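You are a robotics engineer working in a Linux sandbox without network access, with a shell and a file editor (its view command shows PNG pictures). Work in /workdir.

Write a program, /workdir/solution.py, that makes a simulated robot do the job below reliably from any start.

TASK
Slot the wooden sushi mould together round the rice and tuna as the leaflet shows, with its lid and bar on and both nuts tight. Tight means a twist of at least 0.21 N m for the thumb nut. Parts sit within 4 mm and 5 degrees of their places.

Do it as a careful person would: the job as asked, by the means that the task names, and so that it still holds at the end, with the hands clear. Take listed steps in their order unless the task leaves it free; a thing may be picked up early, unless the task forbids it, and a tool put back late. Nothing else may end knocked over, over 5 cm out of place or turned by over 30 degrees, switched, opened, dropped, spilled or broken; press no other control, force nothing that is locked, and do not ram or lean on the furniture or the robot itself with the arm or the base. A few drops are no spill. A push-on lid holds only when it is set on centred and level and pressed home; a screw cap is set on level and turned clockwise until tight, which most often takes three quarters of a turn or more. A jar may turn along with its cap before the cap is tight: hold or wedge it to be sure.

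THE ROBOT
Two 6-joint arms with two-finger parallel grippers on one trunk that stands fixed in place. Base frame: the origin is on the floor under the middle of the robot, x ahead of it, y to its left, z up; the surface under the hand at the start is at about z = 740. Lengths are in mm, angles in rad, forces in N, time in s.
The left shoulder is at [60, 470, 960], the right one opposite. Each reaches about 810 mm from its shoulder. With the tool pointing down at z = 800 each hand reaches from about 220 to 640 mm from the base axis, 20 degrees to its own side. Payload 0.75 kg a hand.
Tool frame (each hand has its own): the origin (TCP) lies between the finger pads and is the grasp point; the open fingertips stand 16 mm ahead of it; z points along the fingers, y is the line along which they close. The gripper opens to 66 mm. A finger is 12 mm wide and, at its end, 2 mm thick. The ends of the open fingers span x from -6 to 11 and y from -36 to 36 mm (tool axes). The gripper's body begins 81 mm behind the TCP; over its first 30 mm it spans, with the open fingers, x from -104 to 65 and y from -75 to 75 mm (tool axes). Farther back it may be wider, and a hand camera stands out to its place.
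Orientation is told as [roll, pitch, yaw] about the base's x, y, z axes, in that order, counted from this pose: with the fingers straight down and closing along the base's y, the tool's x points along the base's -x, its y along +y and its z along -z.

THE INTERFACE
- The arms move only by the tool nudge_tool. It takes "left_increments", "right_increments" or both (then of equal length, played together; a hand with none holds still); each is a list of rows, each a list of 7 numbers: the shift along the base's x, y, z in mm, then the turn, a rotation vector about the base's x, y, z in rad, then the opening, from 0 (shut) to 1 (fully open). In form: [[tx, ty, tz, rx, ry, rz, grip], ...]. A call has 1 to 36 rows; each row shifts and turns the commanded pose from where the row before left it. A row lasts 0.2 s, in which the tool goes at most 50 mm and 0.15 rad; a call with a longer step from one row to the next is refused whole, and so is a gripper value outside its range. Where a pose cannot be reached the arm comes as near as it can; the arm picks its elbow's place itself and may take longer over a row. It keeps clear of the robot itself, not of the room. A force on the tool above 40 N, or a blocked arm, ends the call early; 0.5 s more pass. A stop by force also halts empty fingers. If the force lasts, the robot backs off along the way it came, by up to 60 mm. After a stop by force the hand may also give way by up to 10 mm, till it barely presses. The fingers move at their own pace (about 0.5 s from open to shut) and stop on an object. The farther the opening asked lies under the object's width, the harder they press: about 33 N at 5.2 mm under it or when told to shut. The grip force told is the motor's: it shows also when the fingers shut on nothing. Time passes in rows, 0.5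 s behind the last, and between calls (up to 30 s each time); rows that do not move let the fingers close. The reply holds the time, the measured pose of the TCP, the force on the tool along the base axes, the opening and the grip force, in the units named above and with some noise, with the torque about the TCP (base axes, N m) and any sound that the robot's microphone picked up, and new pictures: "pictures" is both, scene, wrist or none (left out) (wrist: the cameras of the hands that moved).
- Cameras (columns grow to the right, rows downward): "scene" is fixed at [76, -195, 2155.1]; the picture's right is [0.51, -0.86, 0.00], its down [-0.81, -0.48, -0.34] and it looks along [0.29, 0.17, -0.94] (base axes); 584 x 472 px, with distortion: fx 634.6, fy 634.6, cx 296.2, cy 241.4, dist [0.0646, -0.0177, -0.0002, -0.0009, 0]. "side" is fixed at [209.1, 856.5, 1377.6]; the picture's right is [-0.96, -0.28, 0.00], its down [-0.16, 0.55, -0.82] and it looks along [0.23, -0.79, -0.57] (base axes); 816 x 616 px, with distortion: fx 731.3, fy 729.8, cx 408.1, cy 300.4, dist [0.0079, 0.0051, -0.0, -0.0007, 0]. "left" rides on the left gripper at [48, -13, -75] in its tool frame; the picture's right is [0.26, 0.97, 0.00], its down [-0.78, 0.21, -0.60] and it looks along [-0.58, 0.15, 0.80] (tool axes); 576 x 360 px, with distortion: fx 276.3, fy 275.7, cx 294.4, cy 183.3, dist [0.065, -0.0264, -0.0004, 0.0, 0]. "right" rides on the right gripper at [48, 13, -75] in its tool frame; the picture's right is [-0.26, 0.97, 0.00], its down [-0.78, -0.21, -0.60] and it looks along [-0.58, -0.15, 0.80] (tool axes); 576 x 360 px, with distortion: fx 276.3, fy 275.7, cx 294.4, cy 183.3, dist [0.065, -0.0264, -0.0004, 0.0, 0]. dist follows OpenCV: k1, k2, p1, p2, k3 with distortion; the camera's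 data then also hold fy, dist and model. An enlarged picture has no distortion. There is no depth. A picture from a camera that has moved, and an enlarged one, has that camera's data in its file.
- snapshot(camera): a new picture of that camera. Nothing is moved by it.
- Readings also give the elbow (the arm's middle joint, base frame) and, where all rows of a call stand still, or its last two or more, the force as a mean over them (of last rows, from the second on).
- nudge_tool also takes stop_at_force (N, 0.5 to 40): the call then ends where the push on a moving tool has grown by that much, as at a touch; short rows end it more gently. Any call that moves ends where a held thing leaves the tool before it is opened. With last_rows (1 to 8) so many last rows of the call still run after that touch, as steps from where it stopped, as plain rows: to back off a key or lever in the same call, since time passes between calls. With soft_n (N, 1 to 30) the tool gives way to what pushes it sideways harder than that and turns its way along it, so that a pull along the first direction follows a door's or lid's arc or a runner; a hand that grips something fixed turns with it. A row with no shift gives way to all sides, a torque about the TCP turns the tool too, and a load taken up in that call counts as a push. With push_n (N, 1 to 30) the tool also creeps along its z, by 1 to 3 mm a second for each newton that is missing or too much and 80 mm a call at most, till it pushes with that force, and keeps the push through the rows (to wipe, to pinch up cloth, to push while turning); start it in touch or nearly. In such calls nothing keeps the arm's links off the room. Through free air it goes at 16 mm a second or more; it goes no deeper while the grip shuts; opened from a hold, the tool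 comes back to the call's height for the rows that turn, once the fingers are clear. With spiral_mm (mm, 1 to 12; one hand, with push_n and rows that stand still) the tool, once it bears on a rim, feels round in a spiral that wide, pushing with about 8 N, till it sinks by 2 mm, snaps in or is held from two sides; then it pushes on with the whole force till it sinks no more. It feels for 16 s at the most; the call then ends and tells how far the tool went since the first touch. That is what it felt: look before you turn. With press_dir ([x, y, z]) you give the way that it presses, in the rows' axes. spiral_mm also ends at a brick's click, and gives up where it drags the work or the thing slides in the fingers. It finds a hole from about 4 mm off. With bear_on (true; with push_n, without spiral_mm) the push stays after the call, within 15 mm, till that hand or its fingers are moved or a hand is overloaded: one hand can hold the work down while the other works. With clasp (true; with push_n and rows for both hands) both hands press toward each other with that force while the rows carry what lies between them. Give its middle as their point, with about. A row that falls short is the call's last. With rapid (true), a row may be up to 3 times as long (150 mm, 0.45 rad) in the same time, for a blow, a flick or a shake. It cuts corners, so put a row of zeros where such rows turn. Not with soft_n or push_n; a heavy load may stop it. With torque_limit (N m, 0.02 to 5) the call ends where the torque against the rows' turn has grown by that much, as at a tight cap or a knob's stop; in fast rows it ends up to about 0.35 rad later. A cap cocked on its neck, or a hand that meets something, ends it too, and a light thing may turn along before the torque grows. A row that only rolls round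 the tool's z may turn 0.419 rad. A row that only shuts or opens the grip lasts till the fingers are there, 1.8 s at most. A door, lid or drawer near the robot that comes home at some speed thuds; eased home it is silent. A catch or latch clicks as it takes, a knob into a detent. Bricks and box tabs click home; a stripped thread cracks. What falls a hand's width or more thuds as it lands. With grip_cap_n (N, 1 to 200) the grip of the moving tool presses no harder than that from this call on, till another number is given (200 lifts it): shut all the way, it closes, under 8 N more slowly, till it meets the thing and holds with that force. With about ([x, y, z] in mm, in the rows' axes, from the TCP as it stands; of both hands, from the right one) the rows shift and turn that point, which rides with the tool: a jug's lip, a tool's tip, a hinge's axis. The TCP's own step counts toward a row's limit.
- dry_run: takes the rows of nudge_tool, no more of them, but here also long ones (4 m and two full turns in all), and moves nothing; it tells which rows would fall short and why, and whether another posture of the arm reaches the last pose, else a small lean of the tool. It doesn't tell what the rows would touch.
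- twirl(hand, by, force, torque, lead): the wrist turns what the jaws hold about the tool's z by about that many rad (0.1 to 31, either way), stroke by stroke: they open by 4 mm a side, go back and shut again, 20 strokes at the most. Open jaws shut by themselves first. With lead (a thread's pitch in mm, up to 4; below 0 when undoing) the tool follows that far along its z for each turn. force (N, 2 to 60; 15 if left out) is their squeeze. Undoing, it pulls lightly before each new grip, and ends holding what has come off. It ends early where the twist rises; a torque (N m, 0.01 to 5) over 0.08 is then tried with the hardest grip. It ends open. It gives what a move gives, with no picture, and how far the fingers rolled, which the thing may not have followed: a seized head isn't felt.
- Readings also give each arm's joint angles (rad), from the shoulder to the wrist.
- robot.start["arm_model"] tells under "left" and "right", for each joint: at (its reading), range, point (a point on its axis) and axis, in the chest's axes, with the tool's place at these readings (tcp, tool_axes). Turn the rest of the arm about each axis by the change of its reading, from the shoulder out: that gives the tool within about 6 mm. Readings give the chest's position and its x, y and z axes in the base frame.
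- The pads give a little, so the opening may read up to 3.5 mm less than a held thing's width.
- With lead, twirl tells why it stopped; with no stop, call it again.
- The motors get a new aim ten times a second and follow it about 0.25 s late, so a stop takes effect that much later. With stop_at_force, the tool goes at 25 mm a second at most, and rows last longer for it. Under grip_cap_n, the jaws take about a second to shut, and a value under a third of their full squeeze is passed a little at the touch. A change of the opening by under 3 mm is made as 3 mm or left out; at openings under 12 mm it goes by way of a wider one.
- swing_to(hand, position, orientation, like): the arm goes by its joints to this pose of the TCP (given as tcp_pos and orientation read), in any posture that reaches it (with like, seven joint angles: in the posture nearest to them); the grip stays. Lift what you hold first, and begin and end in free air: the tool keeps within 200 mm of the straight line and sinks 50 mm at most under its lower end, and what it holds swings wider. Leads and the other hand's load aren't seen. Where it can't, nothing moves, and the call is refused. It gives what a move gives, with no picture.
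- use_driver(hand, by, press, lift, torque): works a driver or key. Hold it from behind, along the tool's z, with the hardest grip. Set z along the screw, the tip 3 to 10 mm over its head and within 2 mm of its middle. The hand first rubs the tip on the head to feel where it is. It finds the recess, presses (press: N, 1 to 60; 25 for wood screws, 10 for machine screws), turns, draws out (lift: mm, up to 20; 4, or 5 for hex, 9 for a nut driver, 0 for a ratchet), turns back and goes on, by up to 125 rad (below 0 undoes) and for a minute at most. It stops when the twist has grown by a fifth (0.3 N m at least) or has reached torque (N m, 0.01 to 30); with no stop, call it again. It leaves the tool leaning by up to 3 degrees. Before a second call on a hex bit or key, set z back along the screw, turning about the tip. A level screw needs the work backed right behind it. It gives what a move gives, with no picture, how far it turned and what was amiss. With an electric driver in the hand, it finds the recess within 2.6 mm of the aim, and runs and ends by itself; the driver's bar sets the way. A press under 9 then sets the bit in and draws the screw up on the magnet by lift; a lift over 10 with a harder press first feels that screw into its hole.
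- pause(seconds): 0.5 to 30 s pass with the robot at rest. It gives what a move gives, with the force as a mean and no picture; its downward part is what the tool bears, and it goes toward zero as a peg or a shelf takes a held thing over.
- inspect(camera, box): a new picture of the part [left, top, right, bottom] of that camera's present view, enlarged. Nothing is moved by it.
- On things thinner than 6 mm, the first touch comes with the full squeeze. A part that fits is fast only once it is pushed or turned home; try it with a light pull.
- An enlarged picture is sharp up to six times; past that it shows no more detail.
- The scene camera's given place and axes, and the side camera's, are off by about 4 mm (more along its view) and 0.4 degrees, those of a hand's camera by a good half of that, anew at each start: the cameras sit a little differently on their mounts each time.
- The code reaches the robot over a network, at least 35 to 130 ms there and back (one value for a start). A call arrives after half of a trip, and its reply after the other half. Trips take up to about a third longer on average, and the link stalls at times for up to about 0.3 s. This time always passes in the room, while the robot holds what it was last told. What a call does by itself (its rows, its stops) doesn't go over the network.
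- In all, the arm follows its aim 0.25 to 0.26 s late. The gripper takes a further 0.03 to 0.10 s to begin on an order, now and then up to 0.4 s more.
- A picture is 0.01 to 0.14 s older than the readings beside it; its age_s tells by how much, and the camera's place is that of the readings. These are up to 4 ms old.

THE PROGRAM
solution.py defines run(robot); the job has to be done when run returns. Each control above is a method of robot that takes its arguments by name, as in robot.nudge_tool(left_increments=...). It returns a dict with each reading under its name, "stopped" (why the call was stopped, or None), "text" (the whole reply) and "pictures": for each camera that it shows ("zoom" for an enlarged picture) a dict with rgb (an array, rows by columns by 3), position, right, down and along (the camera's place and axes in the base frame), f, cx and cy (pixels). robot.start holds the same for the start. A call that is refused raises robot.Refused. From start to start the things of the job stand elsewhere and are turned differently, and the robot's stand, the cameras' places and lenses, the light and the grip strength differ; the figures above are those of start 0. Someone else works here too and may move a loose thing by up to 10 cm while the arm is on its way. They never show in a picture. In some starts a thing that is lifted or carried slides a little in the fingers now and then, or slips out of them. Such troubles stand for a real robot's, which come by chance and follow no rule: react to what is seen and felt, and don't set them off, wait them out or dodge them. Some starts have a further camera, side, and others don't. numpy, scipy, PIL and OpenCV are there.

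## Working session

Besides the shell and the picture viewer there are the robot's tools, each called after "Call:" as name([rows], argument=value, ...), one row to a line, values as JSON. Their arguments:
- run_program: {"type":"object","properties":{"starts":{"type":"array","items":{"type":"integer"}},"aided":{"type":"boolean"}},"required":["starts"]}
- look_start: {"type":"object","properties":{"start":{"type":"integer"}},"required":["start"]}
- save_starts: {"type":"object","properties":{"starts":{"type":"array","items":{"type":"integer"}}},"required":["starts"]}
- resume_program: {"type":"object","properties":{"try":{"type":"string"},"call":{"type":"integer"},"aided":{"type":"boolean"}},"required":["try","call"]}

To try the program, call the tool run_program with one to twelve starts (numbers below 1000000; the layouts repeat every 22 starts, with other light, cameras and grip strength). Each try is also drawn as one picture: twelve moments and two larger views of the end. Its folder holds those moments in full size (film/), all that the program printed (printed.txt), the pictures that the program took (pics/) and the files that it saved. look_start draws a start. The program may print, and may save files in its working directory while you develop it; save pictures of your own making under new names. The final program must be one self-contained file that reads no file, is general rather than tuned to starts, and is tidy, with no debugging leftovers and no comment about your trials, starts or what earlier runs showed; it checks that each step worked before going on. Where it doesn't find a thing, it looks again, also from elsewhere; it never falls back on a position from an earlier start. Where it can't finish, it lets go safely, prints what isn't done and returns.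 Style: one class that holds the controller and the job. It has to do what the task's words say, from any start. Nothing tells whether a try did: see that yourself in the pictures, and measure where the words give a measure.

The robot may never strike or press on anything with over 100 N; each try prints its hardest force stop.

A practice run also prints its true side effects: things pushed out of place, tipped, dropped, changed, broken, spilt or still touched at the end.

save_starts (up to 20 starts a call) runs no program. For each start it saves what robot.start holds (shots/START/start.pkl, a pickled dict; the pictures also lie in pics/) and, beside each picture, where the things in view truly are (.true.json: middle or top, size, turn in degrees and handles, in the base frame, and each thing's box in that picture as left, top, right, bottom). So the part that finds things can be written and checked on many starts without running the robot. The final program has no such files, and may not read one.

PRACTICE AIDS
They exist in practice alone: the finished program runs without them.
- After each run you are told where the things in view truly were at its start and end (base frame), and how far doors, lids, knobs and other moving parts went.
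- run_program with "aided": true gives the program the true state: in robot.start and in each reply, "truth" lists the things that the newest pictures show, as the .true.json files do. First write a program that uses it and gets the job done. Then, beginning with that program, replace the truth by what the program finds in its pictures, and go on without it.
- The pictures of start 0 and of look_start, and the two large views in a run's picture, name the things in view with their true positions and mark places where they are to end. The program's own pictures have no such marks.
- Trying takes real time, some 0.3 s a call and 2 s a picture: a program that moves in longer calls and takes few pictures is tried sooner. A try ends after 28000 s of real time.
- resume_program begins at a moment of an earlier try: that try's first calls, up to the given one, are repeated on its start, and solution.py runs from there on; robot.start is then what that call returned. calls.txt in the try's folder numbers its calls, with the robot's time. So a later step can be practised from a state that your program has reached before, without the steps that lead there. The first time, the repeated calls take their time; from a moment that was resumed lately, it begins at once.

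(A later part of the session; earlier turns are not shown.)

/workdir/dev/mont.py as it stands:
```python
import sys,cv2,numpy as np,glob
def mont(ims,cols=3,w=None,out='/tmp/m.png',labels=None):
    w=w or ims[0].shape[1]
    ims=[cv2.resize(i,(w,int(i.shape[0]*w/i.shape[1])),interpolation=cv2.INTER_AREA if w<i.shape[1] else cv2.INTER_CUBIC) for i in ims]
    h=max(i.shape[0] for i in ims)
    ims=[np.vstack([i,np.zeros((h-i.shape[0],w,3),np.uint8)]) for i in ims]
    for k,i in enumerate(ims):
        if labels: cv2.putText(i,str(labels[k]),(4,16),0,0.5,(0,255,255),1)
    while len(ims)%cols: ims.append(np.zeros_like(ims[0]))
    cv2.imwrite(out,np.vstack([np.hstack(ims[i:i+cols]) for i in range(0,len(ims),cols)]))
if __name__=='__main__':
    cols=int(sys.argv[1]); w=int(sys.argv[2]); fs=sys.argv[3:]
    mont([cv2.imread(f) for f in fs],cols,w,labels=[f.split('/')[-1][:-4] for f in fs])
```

```bash
cd /workdir; ls dev dev/src; wc -l dev/src/*.py; cat dev/build.py; cat dev/strip.py
```

```text
dev:
__pycache__
basetrack.py
build.py
clean.py
clean_v030.py
col.py
data.py
det1.py
det2.py
det3.py
dimfit.py
ed.py
exp1.py
exp2.py
exp3.py
exp4.py
exp5.py
exp6.py
fingerfit.py
fingerfit2.py
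geom.py
head.py
kin.py
layouts.py
main.py
mont.py
nutfit.py
offl1.py
regress.py
seg.sh
src
src_v024
src_v027
src_v028
src_v029
src_v030
strip.py
tools.py
track.py
tune.py
util.py
v.py

dev/src:
a_geometry.py
b_vision.py
c_models.py
d_estimate.py
d_search.py
e_motion.py
f_handle.py
g_job.py
   247 dev/src/a_geometry.py
   164 dev/src/b_vision.py
   205 dev/src/c_models.py
   261 dev/src/d_estimate.py
   175 dev/src/d_search.py
   259 dev/src/e_motion.py
   558 dev/src/f_handle.py
   300 dev/src/g_job.py
  2169 total
import glob,sys
open('/workdir/dev/main.py','w').write(''.join(open(f).read() for f in sorted(glob.glob('/workdir/dev/src/*.py'))))
import ast,sys
src=open('/workdir/dev/main.py').read(); lines=src.split('\n'); kill=set(); HOOKS=('log','note','film','mark')
for n in ast.walk(ast.parse(src)):
    if isinstance(n,ast.Expr) and isinstance(n.value,ast.Call) and isinstance(n.value.func,ast.Attribute) and n.value.func.attr in HOOKS and getattr(n.value.func.value,'id','')=='self':
        kill|=set(range(n.lineno-1,n.end_lineno))
    if isinstance(n,ast.FunctionDef) and n.name in HOOKS: kill|=set(range(n.lineno-1,n.end_lineno+1))
out='\n'.join(l for i,l in enumerate(lines) if i not in kill); ast.parse(out)
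open(sys.argv[1],'w').write(out); print(len(out.split('\n')),'lines')
```

```bash
cd /workdir; cat dev/tools.py; cat dev/exp5.py dev/exp6.py; cat dev/ed.py
```

```text
import sys; sys.path.insert(0,'/workdir/dev')
from main import *
import main
from mont import mont
import pickle,time,os,io,traceback
np.set_printoptions(precision=1,suppress=True,linewidth=200)
KIND={'mould base':'base','rice bar':'rice','tuna slice':'tuna','long wall':'long wall','end wall':'end wall','mould lid':'lid','clamp bar':'bar','thumb nut':'nut','black cutting board':'board'}
def truepose(t):
    k=KIND[t['name']]; yaw=np.radians(t['yaw'])
    if k=='board' and np.sin(yaw)>0: yaw+=np.pi
    T=pose(t['centre'],[0,0,yaw])@pose(-MODELS[k].middle)
    if k=='board': T[2,3]=740
    return T
def dots(im,px,cols,k):
    for u,c in zip((px+.5)*k-.5,cols):
        if abs(u).max()<1e4: cv2.circle(im,(int(u[0]*16),int(u[1]*16)),int(11*k),c,-1,cv2.LINE_AA,4)
def canvas(v,k=1.5): return cv2.resize(v.rgb[:,:,::-1],None,fx=k,fy=k,interpolation=cv2.INTER_CUBIC)
def drawfit(im,v,edges,fit,k=1.5):
    dots(im,np.concatenate([project(v,apply(f,e[:,:3])) for f,e in zip(fit.frames,edges)]),[(0,255,0) if f>.35 else (255,0,255) for f in fit.found],k)
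def deg(x): x=np.array(x,float); x[...,3:]*=57.3; return x
SHARED={**{('m',k):v for k,v in MODELS.items()},**{('q',k):v for k,v in SQUEEZED.items()},**{('s',i):v for i,v in enumerate(SEATS)}}
class P(pickle.Pickler):
    ids={id(v):k for k,v in SHARED.items()}
    def persistent_id(self,o): return self.ids.get(id(o))
class U(pickle.Unpickler):
    def persistent_load(self,k): return SHARED[tuple(k)]
def load(f,robot=None,cls=None):
    d,extra=U(open(f,'rb')).load(); b=(cls or Logged).__new__(cls or Logged); d.pop('shifted',None); vars(b).update(d); b.robot=robot; b.im=None
    return b,extra
class Counting:
    def __init__(s,r): s.r=r; s.n=0; s.start=r.start; s.Refused=r.Refused
    def __getattr__(s,k):
        if k=='truth': return None
        def f(**kw):
            s.n+=1; r=getattr(s.r,k)(**kw)
            if r.get('truth'): s.truth=r['truth']
            return r
        return f
class Logged(MouldBuilder):
    n=0; im=None; quiet=False
    def log(self,*a):
        if self.quiet: return
        with open('log.txt','a') as f: print(f"[{self.reply.get('time',0):.0f}]",*[round(x,2) if isinstance(x,float) else x for x in a],file=f)
    def save(self,f,extra=None):
        os.makedirs(os.path.dirname(f),exist_ok=True)
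        d={k:v for k,v in vars(self).items() if k not in('robot','im')}; d['reply']={k:v for k,v in self.reply.items() if k!='pictures'}
        P(open(f,'wb')).dump((d,extra))
    def mark(self,name): self.flush(); self.save(f'state/{name}.pkl'); self.log('MARK',name,'call',self.robot.n)
    def flush(self):
        if self.im is not None:
            os.makedirs('fit',exist_ok=True); cv2.imwrite(f'fit/{self.n:03d}_{self.cam}.jpg',self.im); self.im=None; self.log('    pic',self.n,self.cam,*self.txt)
    def photograph(self,camera,points=None):
        self.flush(); v=super().photograph(camera,points); self.n+=1; self.im=canvas(v); self.cam=camera.name; self.txt=[]
        self.save(f'look/{self.n:03d}.pkl',(camera.name,{k:x for k,x in vars(v).items() if k!='image'})); return v
    def note(self,view,camera,parts,frames,edges,fit):
        if self.im is None: return
        drawfit(self.im,view,edges,fit); self.txt+=[f'{p.name[:3]}{s*100:.0f}/{len(e)}' for p,s,e in zip(parts,fit.support,edges)]+['|']
    def look(self,*a,**k):
        r=super().look(*a,**k); self.flush(); return r
    def reconsider(self,view,camera,part,doubt):
        T=self.where(part); self.nshift=0; r=super().reconsider(view,camera,part,doubt)
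        if self.nshift>1: self.log('  SHIFTED',camera.name,part.name,deg(offset(T,self.where(part))))
        return r
    def loosen(self,node,doubt): self.nshift=getattr(self,"nshift",0)+1; super().loosen(node,doubt)
    def sight(self,camera,part,*a,**k):
        r=super().sight(camera,part,*a,**k); self.txt+=[self.versus(part)]; self.flush(); return r
    def versus(self,part):
        T=getattr(self.robot,'truth',None) or []; B=[t for t in T if t['name']=='mould base']; c=apply(self.where(part),part.model.middle)
        P=sorted([t for t in T if KIND.get(t['name'])==part.name],key=lambda t:norm(c-t['centre']))
        if not P: return ''
        if B and part is not self.base: self.gauge=apply(self.where(self.base),self.base.model.middle)-B[0]['centre']
        return f"ERR{c-P[0]['centre']-getattr(self,'gauge',0)} yaw {np.degrees(wrap(heading(self.where(part)[:,0])-np.radians(P[0]['yaw']),np.pi)):.1f} tilt {np.degrees(np.arccos(min(1,self.where(part)[2,2]))):.1f}/{P[0]['tilt']}"
    def take(self,reply):
        super().take(reply); t=reply['text']
        if reply['stopped'] or 'out of reach' in t: self.log('STOP',reply['stopped'],[l for l in t.split('\n') if 'out of reach' in l], [a.gap for a in self.arms], [(a.held.name,self.where(a.held)[:3,3]) for a in self.arms if a.held])
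        for k in reply:
            if 'sound' in k or 'heard' in k: self.log('SOUND',reply[k])
    def kind(self,k): return [p for p in self.parts if p.name==k]
    def film(self,part,half=110):
        if not getattr(self,'side',None): return
        v=self.side; p=apply(inverse(v.frame),apply(self.where(part),part.model.middle)); u=project(v,p); h=half*v.f/p[2]
        box=np.clip([u[0]-h*1.32,u[1]-h,u[0]+h*1.32,u[1]+h],0,np.r_[v.size,v.size])
        try: im=self.robot.inspect(camera='side',box=[int(x) for x in box])['pictures']['zoom']['rgb']
        except Exception: return
        os.makedirs('side',exist_ok=True); cv2.imwrite(f"side/{self.reply['time']:04.0f}.jpg",im[:,:,::-1])
def begin(robot):
    b=Logged(Counting(robot))
    if 'side' in robot.start['pictures']: b.side=make_view(robot.start['pictures']['side']); b.side.image=b.side.rgb=None
    return b
def lookview(extra):
    v=extra[1]; return make_view(dict(rgb=v['rgb'],right=v['frame'][:3,0],down=v['frame'][:3,1],along=v['frame'][:3,2],position=v['frame'][:3,3],f=v['f'],cx=v['centre'][0],cy=v['centre'][1]))
def why(b,arm,hand,gap,obstacles):
    q=b.aim(arm,hand); names={id(v):k for k,v in MODELS.items()}; names.update({id(DECK):'deck',id(DESK):'desk'})
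    S=b.arm_solids(arm,q,fingers(round(gap),4.5))[:3]
    r=min((separation(m,o,inverse(f)@g)-4*(n!='fing'),n,names.get(id(o),'arm')) for n,(m,f) in zip(('fing','body','link'),S) for o,g in obstacles)
    return q.round(2).tolist(),round(r[0],1),r[1:]
from tools import *
def run(robot):
    b=begin(robot)
    try: b.work()
    except Exception: b.log(traceback.format_exc()); print(traceback.format_exc()[-200:])
    b.flush()
from tools import *
class Dropper(Logged):
    chance=0.4; left_steps=None; dropped=()
    def pick(self,arm,part,grasp):
        r=np.random.default_rng(); self.left_steps=None
        if self.next_seat() not in self.dropped and not part.failures>1 and r.random()<self.chance:
            self.left_steps=int(r.integers(7,34)); self.dropped=(*self.dropped,self.next_seat())
        super().pick(arm,part,grasp)
    def follow(self,arm,path,learn=0.03,**o):
        if arm.held and self.left_steps is not None:
            if len(path)>self.left_steps:
                n=self.left_steps; self.left_steps=None
                if n: super().follow(arm,path[:n],0)
                self.log('DROP',arm.held.name,self.where(arm.held)[:3,3])
                self.set_grip(arm,arm.grasp.width+14); self.take(self.robot.pause(seconds=1)); self.set_grip(arm,0); self.lose_track(arm)
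                if not self.holding(arm): raise Setback(f'the {arm.held.name} has slipped from the fingers')
                path=path[n:]
            else: self.left_steps-=len(path)
        return super().follow(arm,path,learn,**o)
def run(robot):
    b=begin(robot); b.__class__=Dropper
    try: b.work()
    except Exception: b.log(traceback.format_exc()); print(traceback.format_exc()[-200:])
    b.flush()
def sub(f,a,b):
    f='/workdir/dev/'+f; s=open(f).read(); assert s.count(a)==1,(f,s.count(a),a); open(f,'w').write(s.replace(a,b))
def swap(f,start,end,new):
    f='/workdir/dev/'+f; s=open(f).read(); a=s.index(start); b=s.index(end,a+1) if end else len(s); open(f,'w').write(s[:a]+new+s[b:])
A='src/a_geometry.py';B='src/b_vision.py';C='src/c_models.py';D='src/d_estimate.py';M='src/e_motion.py';H='src/f_handle.py';J='src/g_job.py'
```

```bash
cd /workdir; cat dev/src/a_geometry.py dev/src/b_vision.py
```

```text
import collections
import contextlib
import functools
import itertools

import cv2
import numpy as np
from scipy.linalg import block_diag
from scipy.optimize import linprog
from scipy.spatial.transform import Rotation

X, Y, Z = np.eye(3)
SIGNS = np.array(list(itertools.product((-1, 1), repeat=3)))


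class Record:
    """A few named values."""

    def __init__(self, **values):
        vars(self).update(values)


class Setback(Exception):
    """A step has not worked."""


# ------------------------------------------------------------------ poses (4 x 4, mm)

def pose(place=(0, 0, 0), turn=(0, 0, 0)):
    """The pose with this origin and this rotation vector or matrix."""
    out, turn = np.eye(4), np.array(turn, float)
    out[:3, :3] = turn if turn.ndim == 2 else cv2.Rodrigues(turn)[0]
    out[:3, 3] = place
    return out


def lifted(frame, rise):
    return pose(Z * rise) @ frame


def inverse(frame):
    return pose(-frame[:3, :3].T @ frame[:3, 3], frame[:3, :3].T)


def rotvec(matrix):
    return Rotation.from_matrix(matrix[:3, :3]).as_rotvec()


def offset(start, end):
    """Shift and turn from one pose to another, in the axes of the first."""
    step = inverse(start) @ end
    return np.r_[step[:3, 3], rotvec(step)]


def moved(frame, step):
    """The pose after a shift and turn in its own axes."""
    return frame @ pose(step[:3], step[3:])


def carried(frame):
    """The matrix that takes small steps of a parent to those of this child frame."""
    back = frame[:3, :3].T
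    return np.block([[back, back @ np.cross(frame[:3, 3], np.eye(3))], [np.zeros((3, 3)), back]])


def apply(frame, points):
    return np.asarray(points, float) @ frame[:3, :3].T + frame[:3, 3]


def norm(vectors):
    return np.linalg.norm(vectors, axis=-1)


def unit(vectors):
    return vectors / (norm(vectors)[..., None] + 1e-12)


def heading(vector):
    return np.arctan2(vector[1], vector[0])


def wrap(angle, period=2 * np.pi):
    return (angle + period / 2) % period - period / 2


def spread(shift, turn):
    """The covariance of a pose, from deviations in mm and degrees."""
    return np.diag(np.r_[np.ones(3) * shift, np.ones(3) * np.radians(turn)] ** 2)


def bent(start, end, bends, count):
    """Points along curves from start to end; each row of bends tells how one of them bulges near either end."""
    share = np.linspace(0, 1, count)[:, None]
    return start + share * (end - start) + np.c_[3 * share * (1 - share) ** 2, 3 * share ** 2 * (1 - share)] @ bends.reshape(-1, 2, 3)


def least(costs, scatter, random):
    """The numbers, within about this scatter of zero, that cost least; costs takes many rows of them at once."""
    middle = 0 * scatter
    for _ in range(6):
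        tries = middle + scatter * random.standard_normal((120, len(scatter)))
        best = tries[np.argsort(costs(tries))[:15]]
        middle, scatter = best.mean(0), best.std(0) + 3
    return best[0]


# ------------------------------------------------------------------ solids and their edges

SPACING = 2.5


def strung(start, end):
    """Evenly spaced points between two ends."""
    count = max(1, round(norm(end - start) / SPACING))
    return start + np.outer((np.arange(count) + 0.5) / count, end - start)


def wedge(corners, bevel=0.0):
    """A convex six-sided piece, from its corners in the order of SIGNS."""
    planes, edges = {}, []
    for axis, sign in itertools.product(range(3), (-1, 1)):
        face = corners[SIGNS[:, axis] == sign]
        normal = unit(np.cross(face[3] - face[0], face[2] - face[1]))
        normal *= np.sign(normal @ (face.mean(0) - corners.mean(0)))
        planes[axis, sign] = np.r_[normal, -normal @ face.mean(0)]
    for one, two in itertools.combinations(planes, 2):
        if one[0] != two[0]:
            start, end = corners[(SIGNS[:, one[0]] == one[1]) & (SIGNS[:, two[0]] == two[1])]
            trim = (bevel + 0.3) * unit(end - start)
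            edges.append([[*point, *planes[one][:3], *planes[two][:3]] for point in strung(start + trim, end - trim)])
    return Record(planes=np.array(list(planes.values())), edges=edges, bevel=bevel, corners=corners, round=False)


def block(length, width, bottom, top, x=0.0, y=0.0, bevel=0.0):
    return wedge((x, y, (bottom + top) / 2) + SIGNS * (length, width, top - bottom) / 2, bevel)


def rod(diameter, bottom, top, x=0.0, bevel=0.0):
    """An upright cylinder."""
    count = max(16, round(np.pi * diameter / SPACING))
    angles = np.arange(count) * 2 * np.pi / count
    radials = np.c_[np.cos(angles), np.sin(angles), np.zeros(count)]
    sides = np.c_[radials, -diameter / 2 * np.cos(np.pi / count) - x * radials[:, 0]]
    edges = [[[*(diameter / 2 * radial + (x, 0, height)), *end, *radial] for radial in arc]
             for height, end in ((bottom, -Z), (top, Z)) for arc in np.array_split(radials, 4)]
    return Record(planes=np.r_[sides, [[0, 0, -1, bottom], [0, 0, 1, -top]]], edges=edges, bevel=bevel,
                  corners=block(diameter, diameter, bottom, top, x).corners, round=True)


def clearance(model, points):
    """About how far each point lies outside the solid (below zero: inside)."""
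    return np.min([(points @ piece.planes[:, :3].T + piece.planes[:, 3]).max(-1) for piece in model.pieces], 0)


def solid(pieces, holes=(), creased=True, rough=0.3):
    """A solid, with points along its edges and the normals of the two faces at each.

    Of a solid that is not creased only the silhouette shows in pictures. Its true edges may lie
    as far from these as it is rough.
    """
    model = Record(pieces=pieces, creased=creased, rough=rough)
    edges = [(edge, piece.bevel, index >= len(pieces)) for index, piece in enumerate([*pieces, *holes])
             for edge in piece.edges]
    rows = np.array([[*row, bevel, bore, number] for number, (edge, bevel, bore) in enumerate(edges) for row in edge])
    points, first, second, bore = rows[:, :3], rows[:, 3:6], rows[:, 6:9], rows[:, 10] > 0
    probes = points + 0.2 * np.array([first - second, second - first, first + second])
    keep = (clearance(model, probes) > 0).all(0) | bore
    model.points, model.first, model.second = points[keep], first[keep], np.where(bore[:, None], -second, second)[keep]
    model.bevel, model.bore, model.edge = rows[keep, 9], bore[keep], rows[keep, 11].astype(int)
    corners = np.concatenate([piece.corners for piece in pieces])
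    model.low, model.high = corners.min(0), corners.max(0)
    model.middle, model.size = (model.low + model.high) / 2, model.high - model.low
    model.box = model.middle + SIGNS * model.size / 2
    model.probes = np.concatenate([model.points[::max(3, len(model.points) // 300)],
                                   *(piece.corners for piece in pieces if not piece.round)])
    grid = np.array(list(itertools.product(*map(np.linspace, model.low, model.high, (model.size / 5).clip(3, 10).astype(int)))))
    model.stuff = grid[clearance(model, grid) < 0.1]
    return model


def separation(one, two, frame):
    """About how far apart two solids are, up to 30 mm, given the second one's pose in the first."""
    least = 30.0
    if norm(apply(frame, two.middle) - one.middle) < (norm(one.size) + norm(two.size)) / 2 + least:
        for model, points in ((one, apply(frame, two.probes)), (two, apply(inverse(frame), one.probes))):
            points = points[(np.abs(points - model.middle) < model.size / 2 + least).all(1)]
            least = clearance(model, points).min(initial=least) if len(points) else least
    return least


def hides(model, eye, points, margin=0.0):
    """Which of the points the solid, grown by the margin, hides from the eye (all in its frame)."""
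    hidden = np.zeros(len(points), bool)
    for piece in model.pieces:
        normals, levels = piece.planes[:, :3], piece.planes[:, 3] - margin + 0.3 * piece.bevel
        start, slope = points @ normals.T + levels, (eye - points) @ normals.T
        share = -start / np.where(np.abs(slope) < 1e-9, 1e-9, slope)
        entering = slope <= -1e-9
        hidden |= np.where(entering, share, 0).max(1) < np.where(entering, 1, share).min(1).clip(max=1)
    return hidden


def tops(model, frame, points):
    """The height of the solid, which has this pose, over each point; zero beside it."""
    found, feet = np.zeros(len(points)), apply(inverse(frame), points[:, :2] @ (X, Y))
    for piece in model.pieces:
        slope = piece.planes[:, :3] @ frame[2, :3] + 1e-9
        heights = -(feet @ piece.planes[:, :3].T + piece.planes[:, 3]) / slope
        top = heights[:, slope > 0].min(1)
        found = np.maximum(found, top * (heights[:, slope < 0].max(1) < top))
    return found


def lie(frame):
    """The quarter turns about its length (0 to 3) in which a solid with this pose lies."""
    return round(np.arctan2(frame[2, 1], frame[2, 2]) / (np.pi / 2)) % 4


def level(model, place, turn, quarters=0):
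    """The pose of a solid that lies level, with the middle of its underside at this place."""
    frame = pose(turn=X * quarters * np.pi / 2) @ pose(-model.middle)
    return pose(place, Z * turn) @ lifted(frame, -apply(frame, model.box)[:, 2].min())


def outline(model, eye):
    """The edges that face the eye, as rows of a point, the edge's direction, its number and its roughness."""
    sight = unit(eye - model.points)
    facing = np.c_[(sight * model.first).sum(1), (sight * model.second).sum(1)]
    along, normal = unit(np.cross(model.first, model.second)), unit(model.first + model.second)
    grazing = unit(np.cross(along, sight))
    grazing *= np.sign((grazing * normal).sum(1))[:, None]
    rim = (facing.min(1) < 0.05) & ~model.bore
    normal = np.where(rim[:, None], grazing, normal)
    points = model.points + model.bevel[:, None] * (normal - model.first - model.second)
    keep = (np.where(model.bore, facing[:, 0], facing.max(1)) > 0.05) & (rim | model.creased)
    parts = [np.c_[points, along, model.edge, normal][keep]]
    for piece in model.pieces:
        middle, half = piece.corners.mean(0), np.ptp(piece.corners, axis=0) / 2
        away = norm((eye - middle)[:2])
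        for side in (-1, 1) if piece.round and away > 1.2 * half[0] else ():
            radial = pose(turn=Z * (heading(eye - middle) + side * np.arccos(half[0] / away)))[:3, 0]
            flank, reach = middle + half[0] * radial, Z * (half[2] - piece.bevel - 0.5)
            number = model.edge.max() + len(parts)
            parts.append([[*point, *Z, number, *radial] for point in strung(flank - reach, flank + reach)])
    rows = np.concatenate(parts)
    rows = rows[~hides(model, eye, rows[:, :3] + 0.3 * rows[:, 7:], -0.1), :7]
    return np.c_[rows, np.full(len(rows), model.rough)]


# ------------------------------------------------------------------ finding a solid's edges in a picture

def picture_frame(picture):
    axes = np.c_[picture['right'], picture['down'], picture['along']]
    return pose(picture['position'], Rotation.from_matrix(axes).as_matrix())


def make_view(picture):
    """An undistorted picture as log brightness and two colour differences, so that edges count by contrast."""
    mixing = np.array([[0.58, 0.58, 0.58], [1.2, -1.2, 0], [0.7, 0.7, -1.4]], np.float32)
    image = cv2.GaussianBlur(np.log(picture['rgb'].astype(np.float32) + 25) @ mixing.T, (0, 0), 0.9)
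    return Record(rgb=picture['rgb'], image=image, frame=picture_frame(picture), f=picture['f'],
                  centre=np.array([picture['cx'], picture['cy']]), size=np.array(image.shape[1::-1]))


def project(view, points):
    """Pixels of points given in the camera's frame."""
    return view.f * points[..., :2] / np.maximum(points[..., 2:], 1e-3) + view.centre


def in_picture(view, points, border=3):
    pixels = project(view, points)
    return (points[..., 2] > 20) & ((pixels > border) & (pixels < view.size - 1 - border)).all(-1)


def sample(image, pixels):
    flat = pixels.astype(np.float32).reshape(len(pixels), -1, 2)
    values = cv2.remap(image, flat[..., 0], flat[..., 1], cv2.INTER_LINEAR, borderMode=cv2.BORDER_REPLICATE)
    return values.reshape(pixels.shape[:-1] + image.shape[2:])


def crossings(view, frame, edges):
    """Pixels of edge points, a stride across the edge at each, and the strides that a step of the solid moves it."""
    points, along = edges[:, :3], edges[:, 3:6]
    seen = apply(frame, points)
    pixels = project(view, seen)
    across = unit(project(view, apply(frame, points + 0.1 * along)) - pixels)[:, ::-1] * (-1, 1)
    slope = np.c_[across * view.f, -((pixels - view.centre) * across).sum(1)] / seen[:, 2:] @ frame[:3, :3]
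    stride = (edges[:, 7:] * view.f / seen[:, 2:]).clip(1)
    return pixels, across * stride, np.c_[slope, np.cross(points, slope)] / stride


def edge_strengths(view, pixels, across, steps):
    """How clearly (0 to 1) an edge of the expected direction lies at each step across."""
    lines = pixels[:, None] + steps[None, :, None] * across[:, None]
    aside = across[:, None, ::-1] * (-2.5, 2.5)
    one, two, three = (np.gradient(sample(view.image, lines + side * aside), 0.5, axis=1) for side in (-1, 0, 1))
    power = ((one + two + three) ** 2).sum(2)
    peak = (power > np.roll(power, 1, 1)) & (power >= np.roll(power, -1, 1))
    peak[:, [0, -1]] = False
    agreed = np.maximum((one * three).sum(2), 0)
    rival = cv2.dilate(agreed, np.ones((1, 21)))
    return peak * agreed / (agreed + 0.025 ** 2 + 0.1 * rival)


def fit_edges(view, frames, edges, doubt, random):
    """Fits the poses of solids in the camera's frame, given guesses and their joint covariance.

    Many guesses climb to ever sharper edges at once, and the best is refined. The result tells the
    poses, their covariance, and for each solid the share of its edges that the picture bears out.
    """
    guesses, firmness = frames, np.linalg.inv(doubt)
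    owner = np.concatenate([np.full(len(each), index) for index, each in enumerate(edges)])
    fellows = np.concatenate([np.bincount(number)[number] for number in (each[:, 6].astype(int) for each in edges)])
    rough = np.concatenate([each[:, 7] * view.f / apply(frame, each[:, :3])[:, 2] for frame, each in zip(frames, edges)])
    noise, share = 0.6 ** 2 + fellows * rough.clip(0.3, 1) ** 2, 1 / np.sqrt(fellows)
    rows, blur = np.arange(len(owner)), 100.0
    for scatter in (1.0, 0.3, 0.0):
        pixels, across, jacobians = zip(*(crossings(view, frame, each) for frame, each in zip(frames, edges)))
        pixels, across, jacobian = np.concatenate(pixels), np.concatenate(across), block_diag(*jacobians)
        blur = min(blur / 4, np.percentile(np.sqrt(((jacobian @ doubt) * jacobian).sum(1)), 90))
        reach = round(3 * blur) + 4
        steps = np.arange(-reach, reach + 0.1, 0.5)
        strength = edge_strengths(view, pixels, across, steps)
        home = np.concatenate([offset(frame, guess) for frame, guess in zip(frames, guesses)])
        count = int(min(15 * blur ** 2, 400)) if scatter and blur > 0.8 else 1
        tries = scatter * random.standard_normal((count, len(home))) @ np.linalg.cholesky(doubt).T
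        tries[0] = 0
        gain = np.linalg.inv(0.6 * (jacobian.T / noise) @ jacobian + firmness)
        for width in [each for each in (8.0, 4.0, 2.0) if each < blur] + [1.2, 0.8]:
            kernel = np.exp(-0.5 * ((steps[:, None] - steps) / width) ** 2)
            mass = strength @ kernel
            pull = ((strength * steps) @ kernel - mass * steps) / (mass + 0.25) / noise[:, None]
            for _ in range(5):
                index = (2 * (tries @ jacobian.T + reach) + 0.5).astype(int).clip(0, len(steps) - 1)
                tries += (pull[rows, index] @ jacobian - (tries - home) @ firmness) @ gain
        found = mass[rows, index].clip(max=1)
        best = np.argmax(found @ share - 0.25 * (((tries - home) @ firmness) * (tries - home)).sum(1))
        frames = [moved(frame, step) for frame, step in zip(frames, tries[best].reshape(-1, 6))]
    found = found[best]
    return Record(frames=frames, support=np.bincount(owner, found * share) / np.bincount(owner, share),
                  doubt=np.linalg.inv((jacobian.T * (found / (found + 0.25) / noise)) @ jacobian + firmness),
                  found=found, pixels=pixels)


# ------------------------------------------------------------------ finding a solid anywhere on the table

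TABLE, CELL = 740.0, 2.0
GRID = np.stack(np.meshgrid(np.arange(170, 800, CELL), np.arange(-650, 650, CELL)), -1)


def from_above(view, frame, image, height):
    """A picture's values over the cells of the table, for what lies at this height; zero outside it."""
    points = apply(inverse(frame), np.dstack([GRID, np.full(GRID.shape[:2], TABLE + height)]))
    return (sample(image.astype(np.float32), project(view, points)).T * in_picture(view, points, 0).T).T


def over(cells, points):
    """The values of a map of the table under these points."""
    return sample(cells, (points[..., :2] - GRID[0, 0]) / CELL)


def widened(relief, reach):
    """A map of heights with all on it grown by so many mm."""
    return cv2.dilate(relief, cv2.getStructuringElement(cv2.MORPH_ELLIPSE, (2 * round(reach / CELL) + 1,) * 2))


def settle(model, places, turns, relief, random):
    """The poses in which a solid comes to rest on a map of heights, from these turns with its middle over these places."""
    def heights(matrices):
        points = (np.r_[model.probes[::2], model.stuff] - model.middle) @ matrices.transpose(0, 2, 1)
        return (over(relief, points + places[:, None]) - points[..., 2]).max(1)

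    lowest = heights(turns)
    for size in np.geomspace(0.15, 0.005, 50):
        tries = Rotation.from_rotvec(size * random.standard_normal(places.shape) * (1, 1, 0)).as_matrix() @ turns
        reached = heights(tries)
        turns, lowest = np.where((reached < lowest)[:, None, None], tries, turns), np.minimum(reached, lowest)
    return np.array([pose((*place[:2], height), turn) for place, height, turn in zip(places, lowest, turns)]) @ pose(-model.middle)


def likeness(view, frame, free, colour):
    """How much (0 to 1) each pixel has this colour, which is told against that of the table in the free pixels."""
    cells = from_above(view, frame, view.image, 0)[(from_above(view, frame, free, 0) > 0.9) & (GRID[..., 0] < 700)]
    if len(cells) < 100:
        return 0 * free
    table = np.median(cells[cells[:, 2] >= np.percentile(cells[:, 2], 90) - 0.25], 0)
    leeway = np.array([0.2, 0.025, 0.06]) + 0.2 * np.abs(colour)
    return 1 / (1 + (((view.image - table - colour) / leeway) ** 2).mean(2)) ** 2


def blots(cells, length, width, rounded):
    """Where the map is high inside an outline of this size and low round it, as (score, x, y, turn), best first."""
    half = np.hypot(length, width) / 2 + 10
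    x, y = np.meshgrid(*[np.arange(-(half // CELL), half // CELL + 1) * CELL] * 2)
    turns = np.linspace(0, np.pi, 1 if rounded else int(np.clip(2 * length / min(width, 20), 12, 60)), endpoint=False)
    scores = []
    for turn in turns:
        along, across = x * np.cos(turn) + y * np.sin(turn), y * np.cos(turn) - x * np.sin(turn)
        ends, flanks = (np.hypot(x, y) - length / 2,) * 2 if rounded else (abs(along) - length / 2, abs(across) - width / 2)
        outside = np.maximum(ends, flanks)
        rim = (outside > 1) & (outside < 9)
        inner, *outer = (mask / mask.sum() for mask in (outside < -1, rim & (ends >= flanks), rim & (flanks >= ends)))
        scores.append(cv2.filter2D(cells, -1, inner - 0.3 * outer[0] - 0.5 * outer[1], borderType=cv2.BORDER_CONSTANT))
    best, turn, found = np.max(scores, 0).ravel(), turns[np.argmax(scores, 0)].ravel(), []
    places = GRID.reshape(-1, 2) @ (1, 1j)
    while len(found) < 3 and best.max() > 0.05:
        index = best.argmax()
        found.append((best[index], places[index].real, places[index].imag, turn[index]))
        away = (places - places[index]) * np.exp(-1j * turn[index])
        best[(abs(away.real) < length / 2 + 8) & (abs(away.imag) < width / 2 + 12)] = 0
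    return found
```

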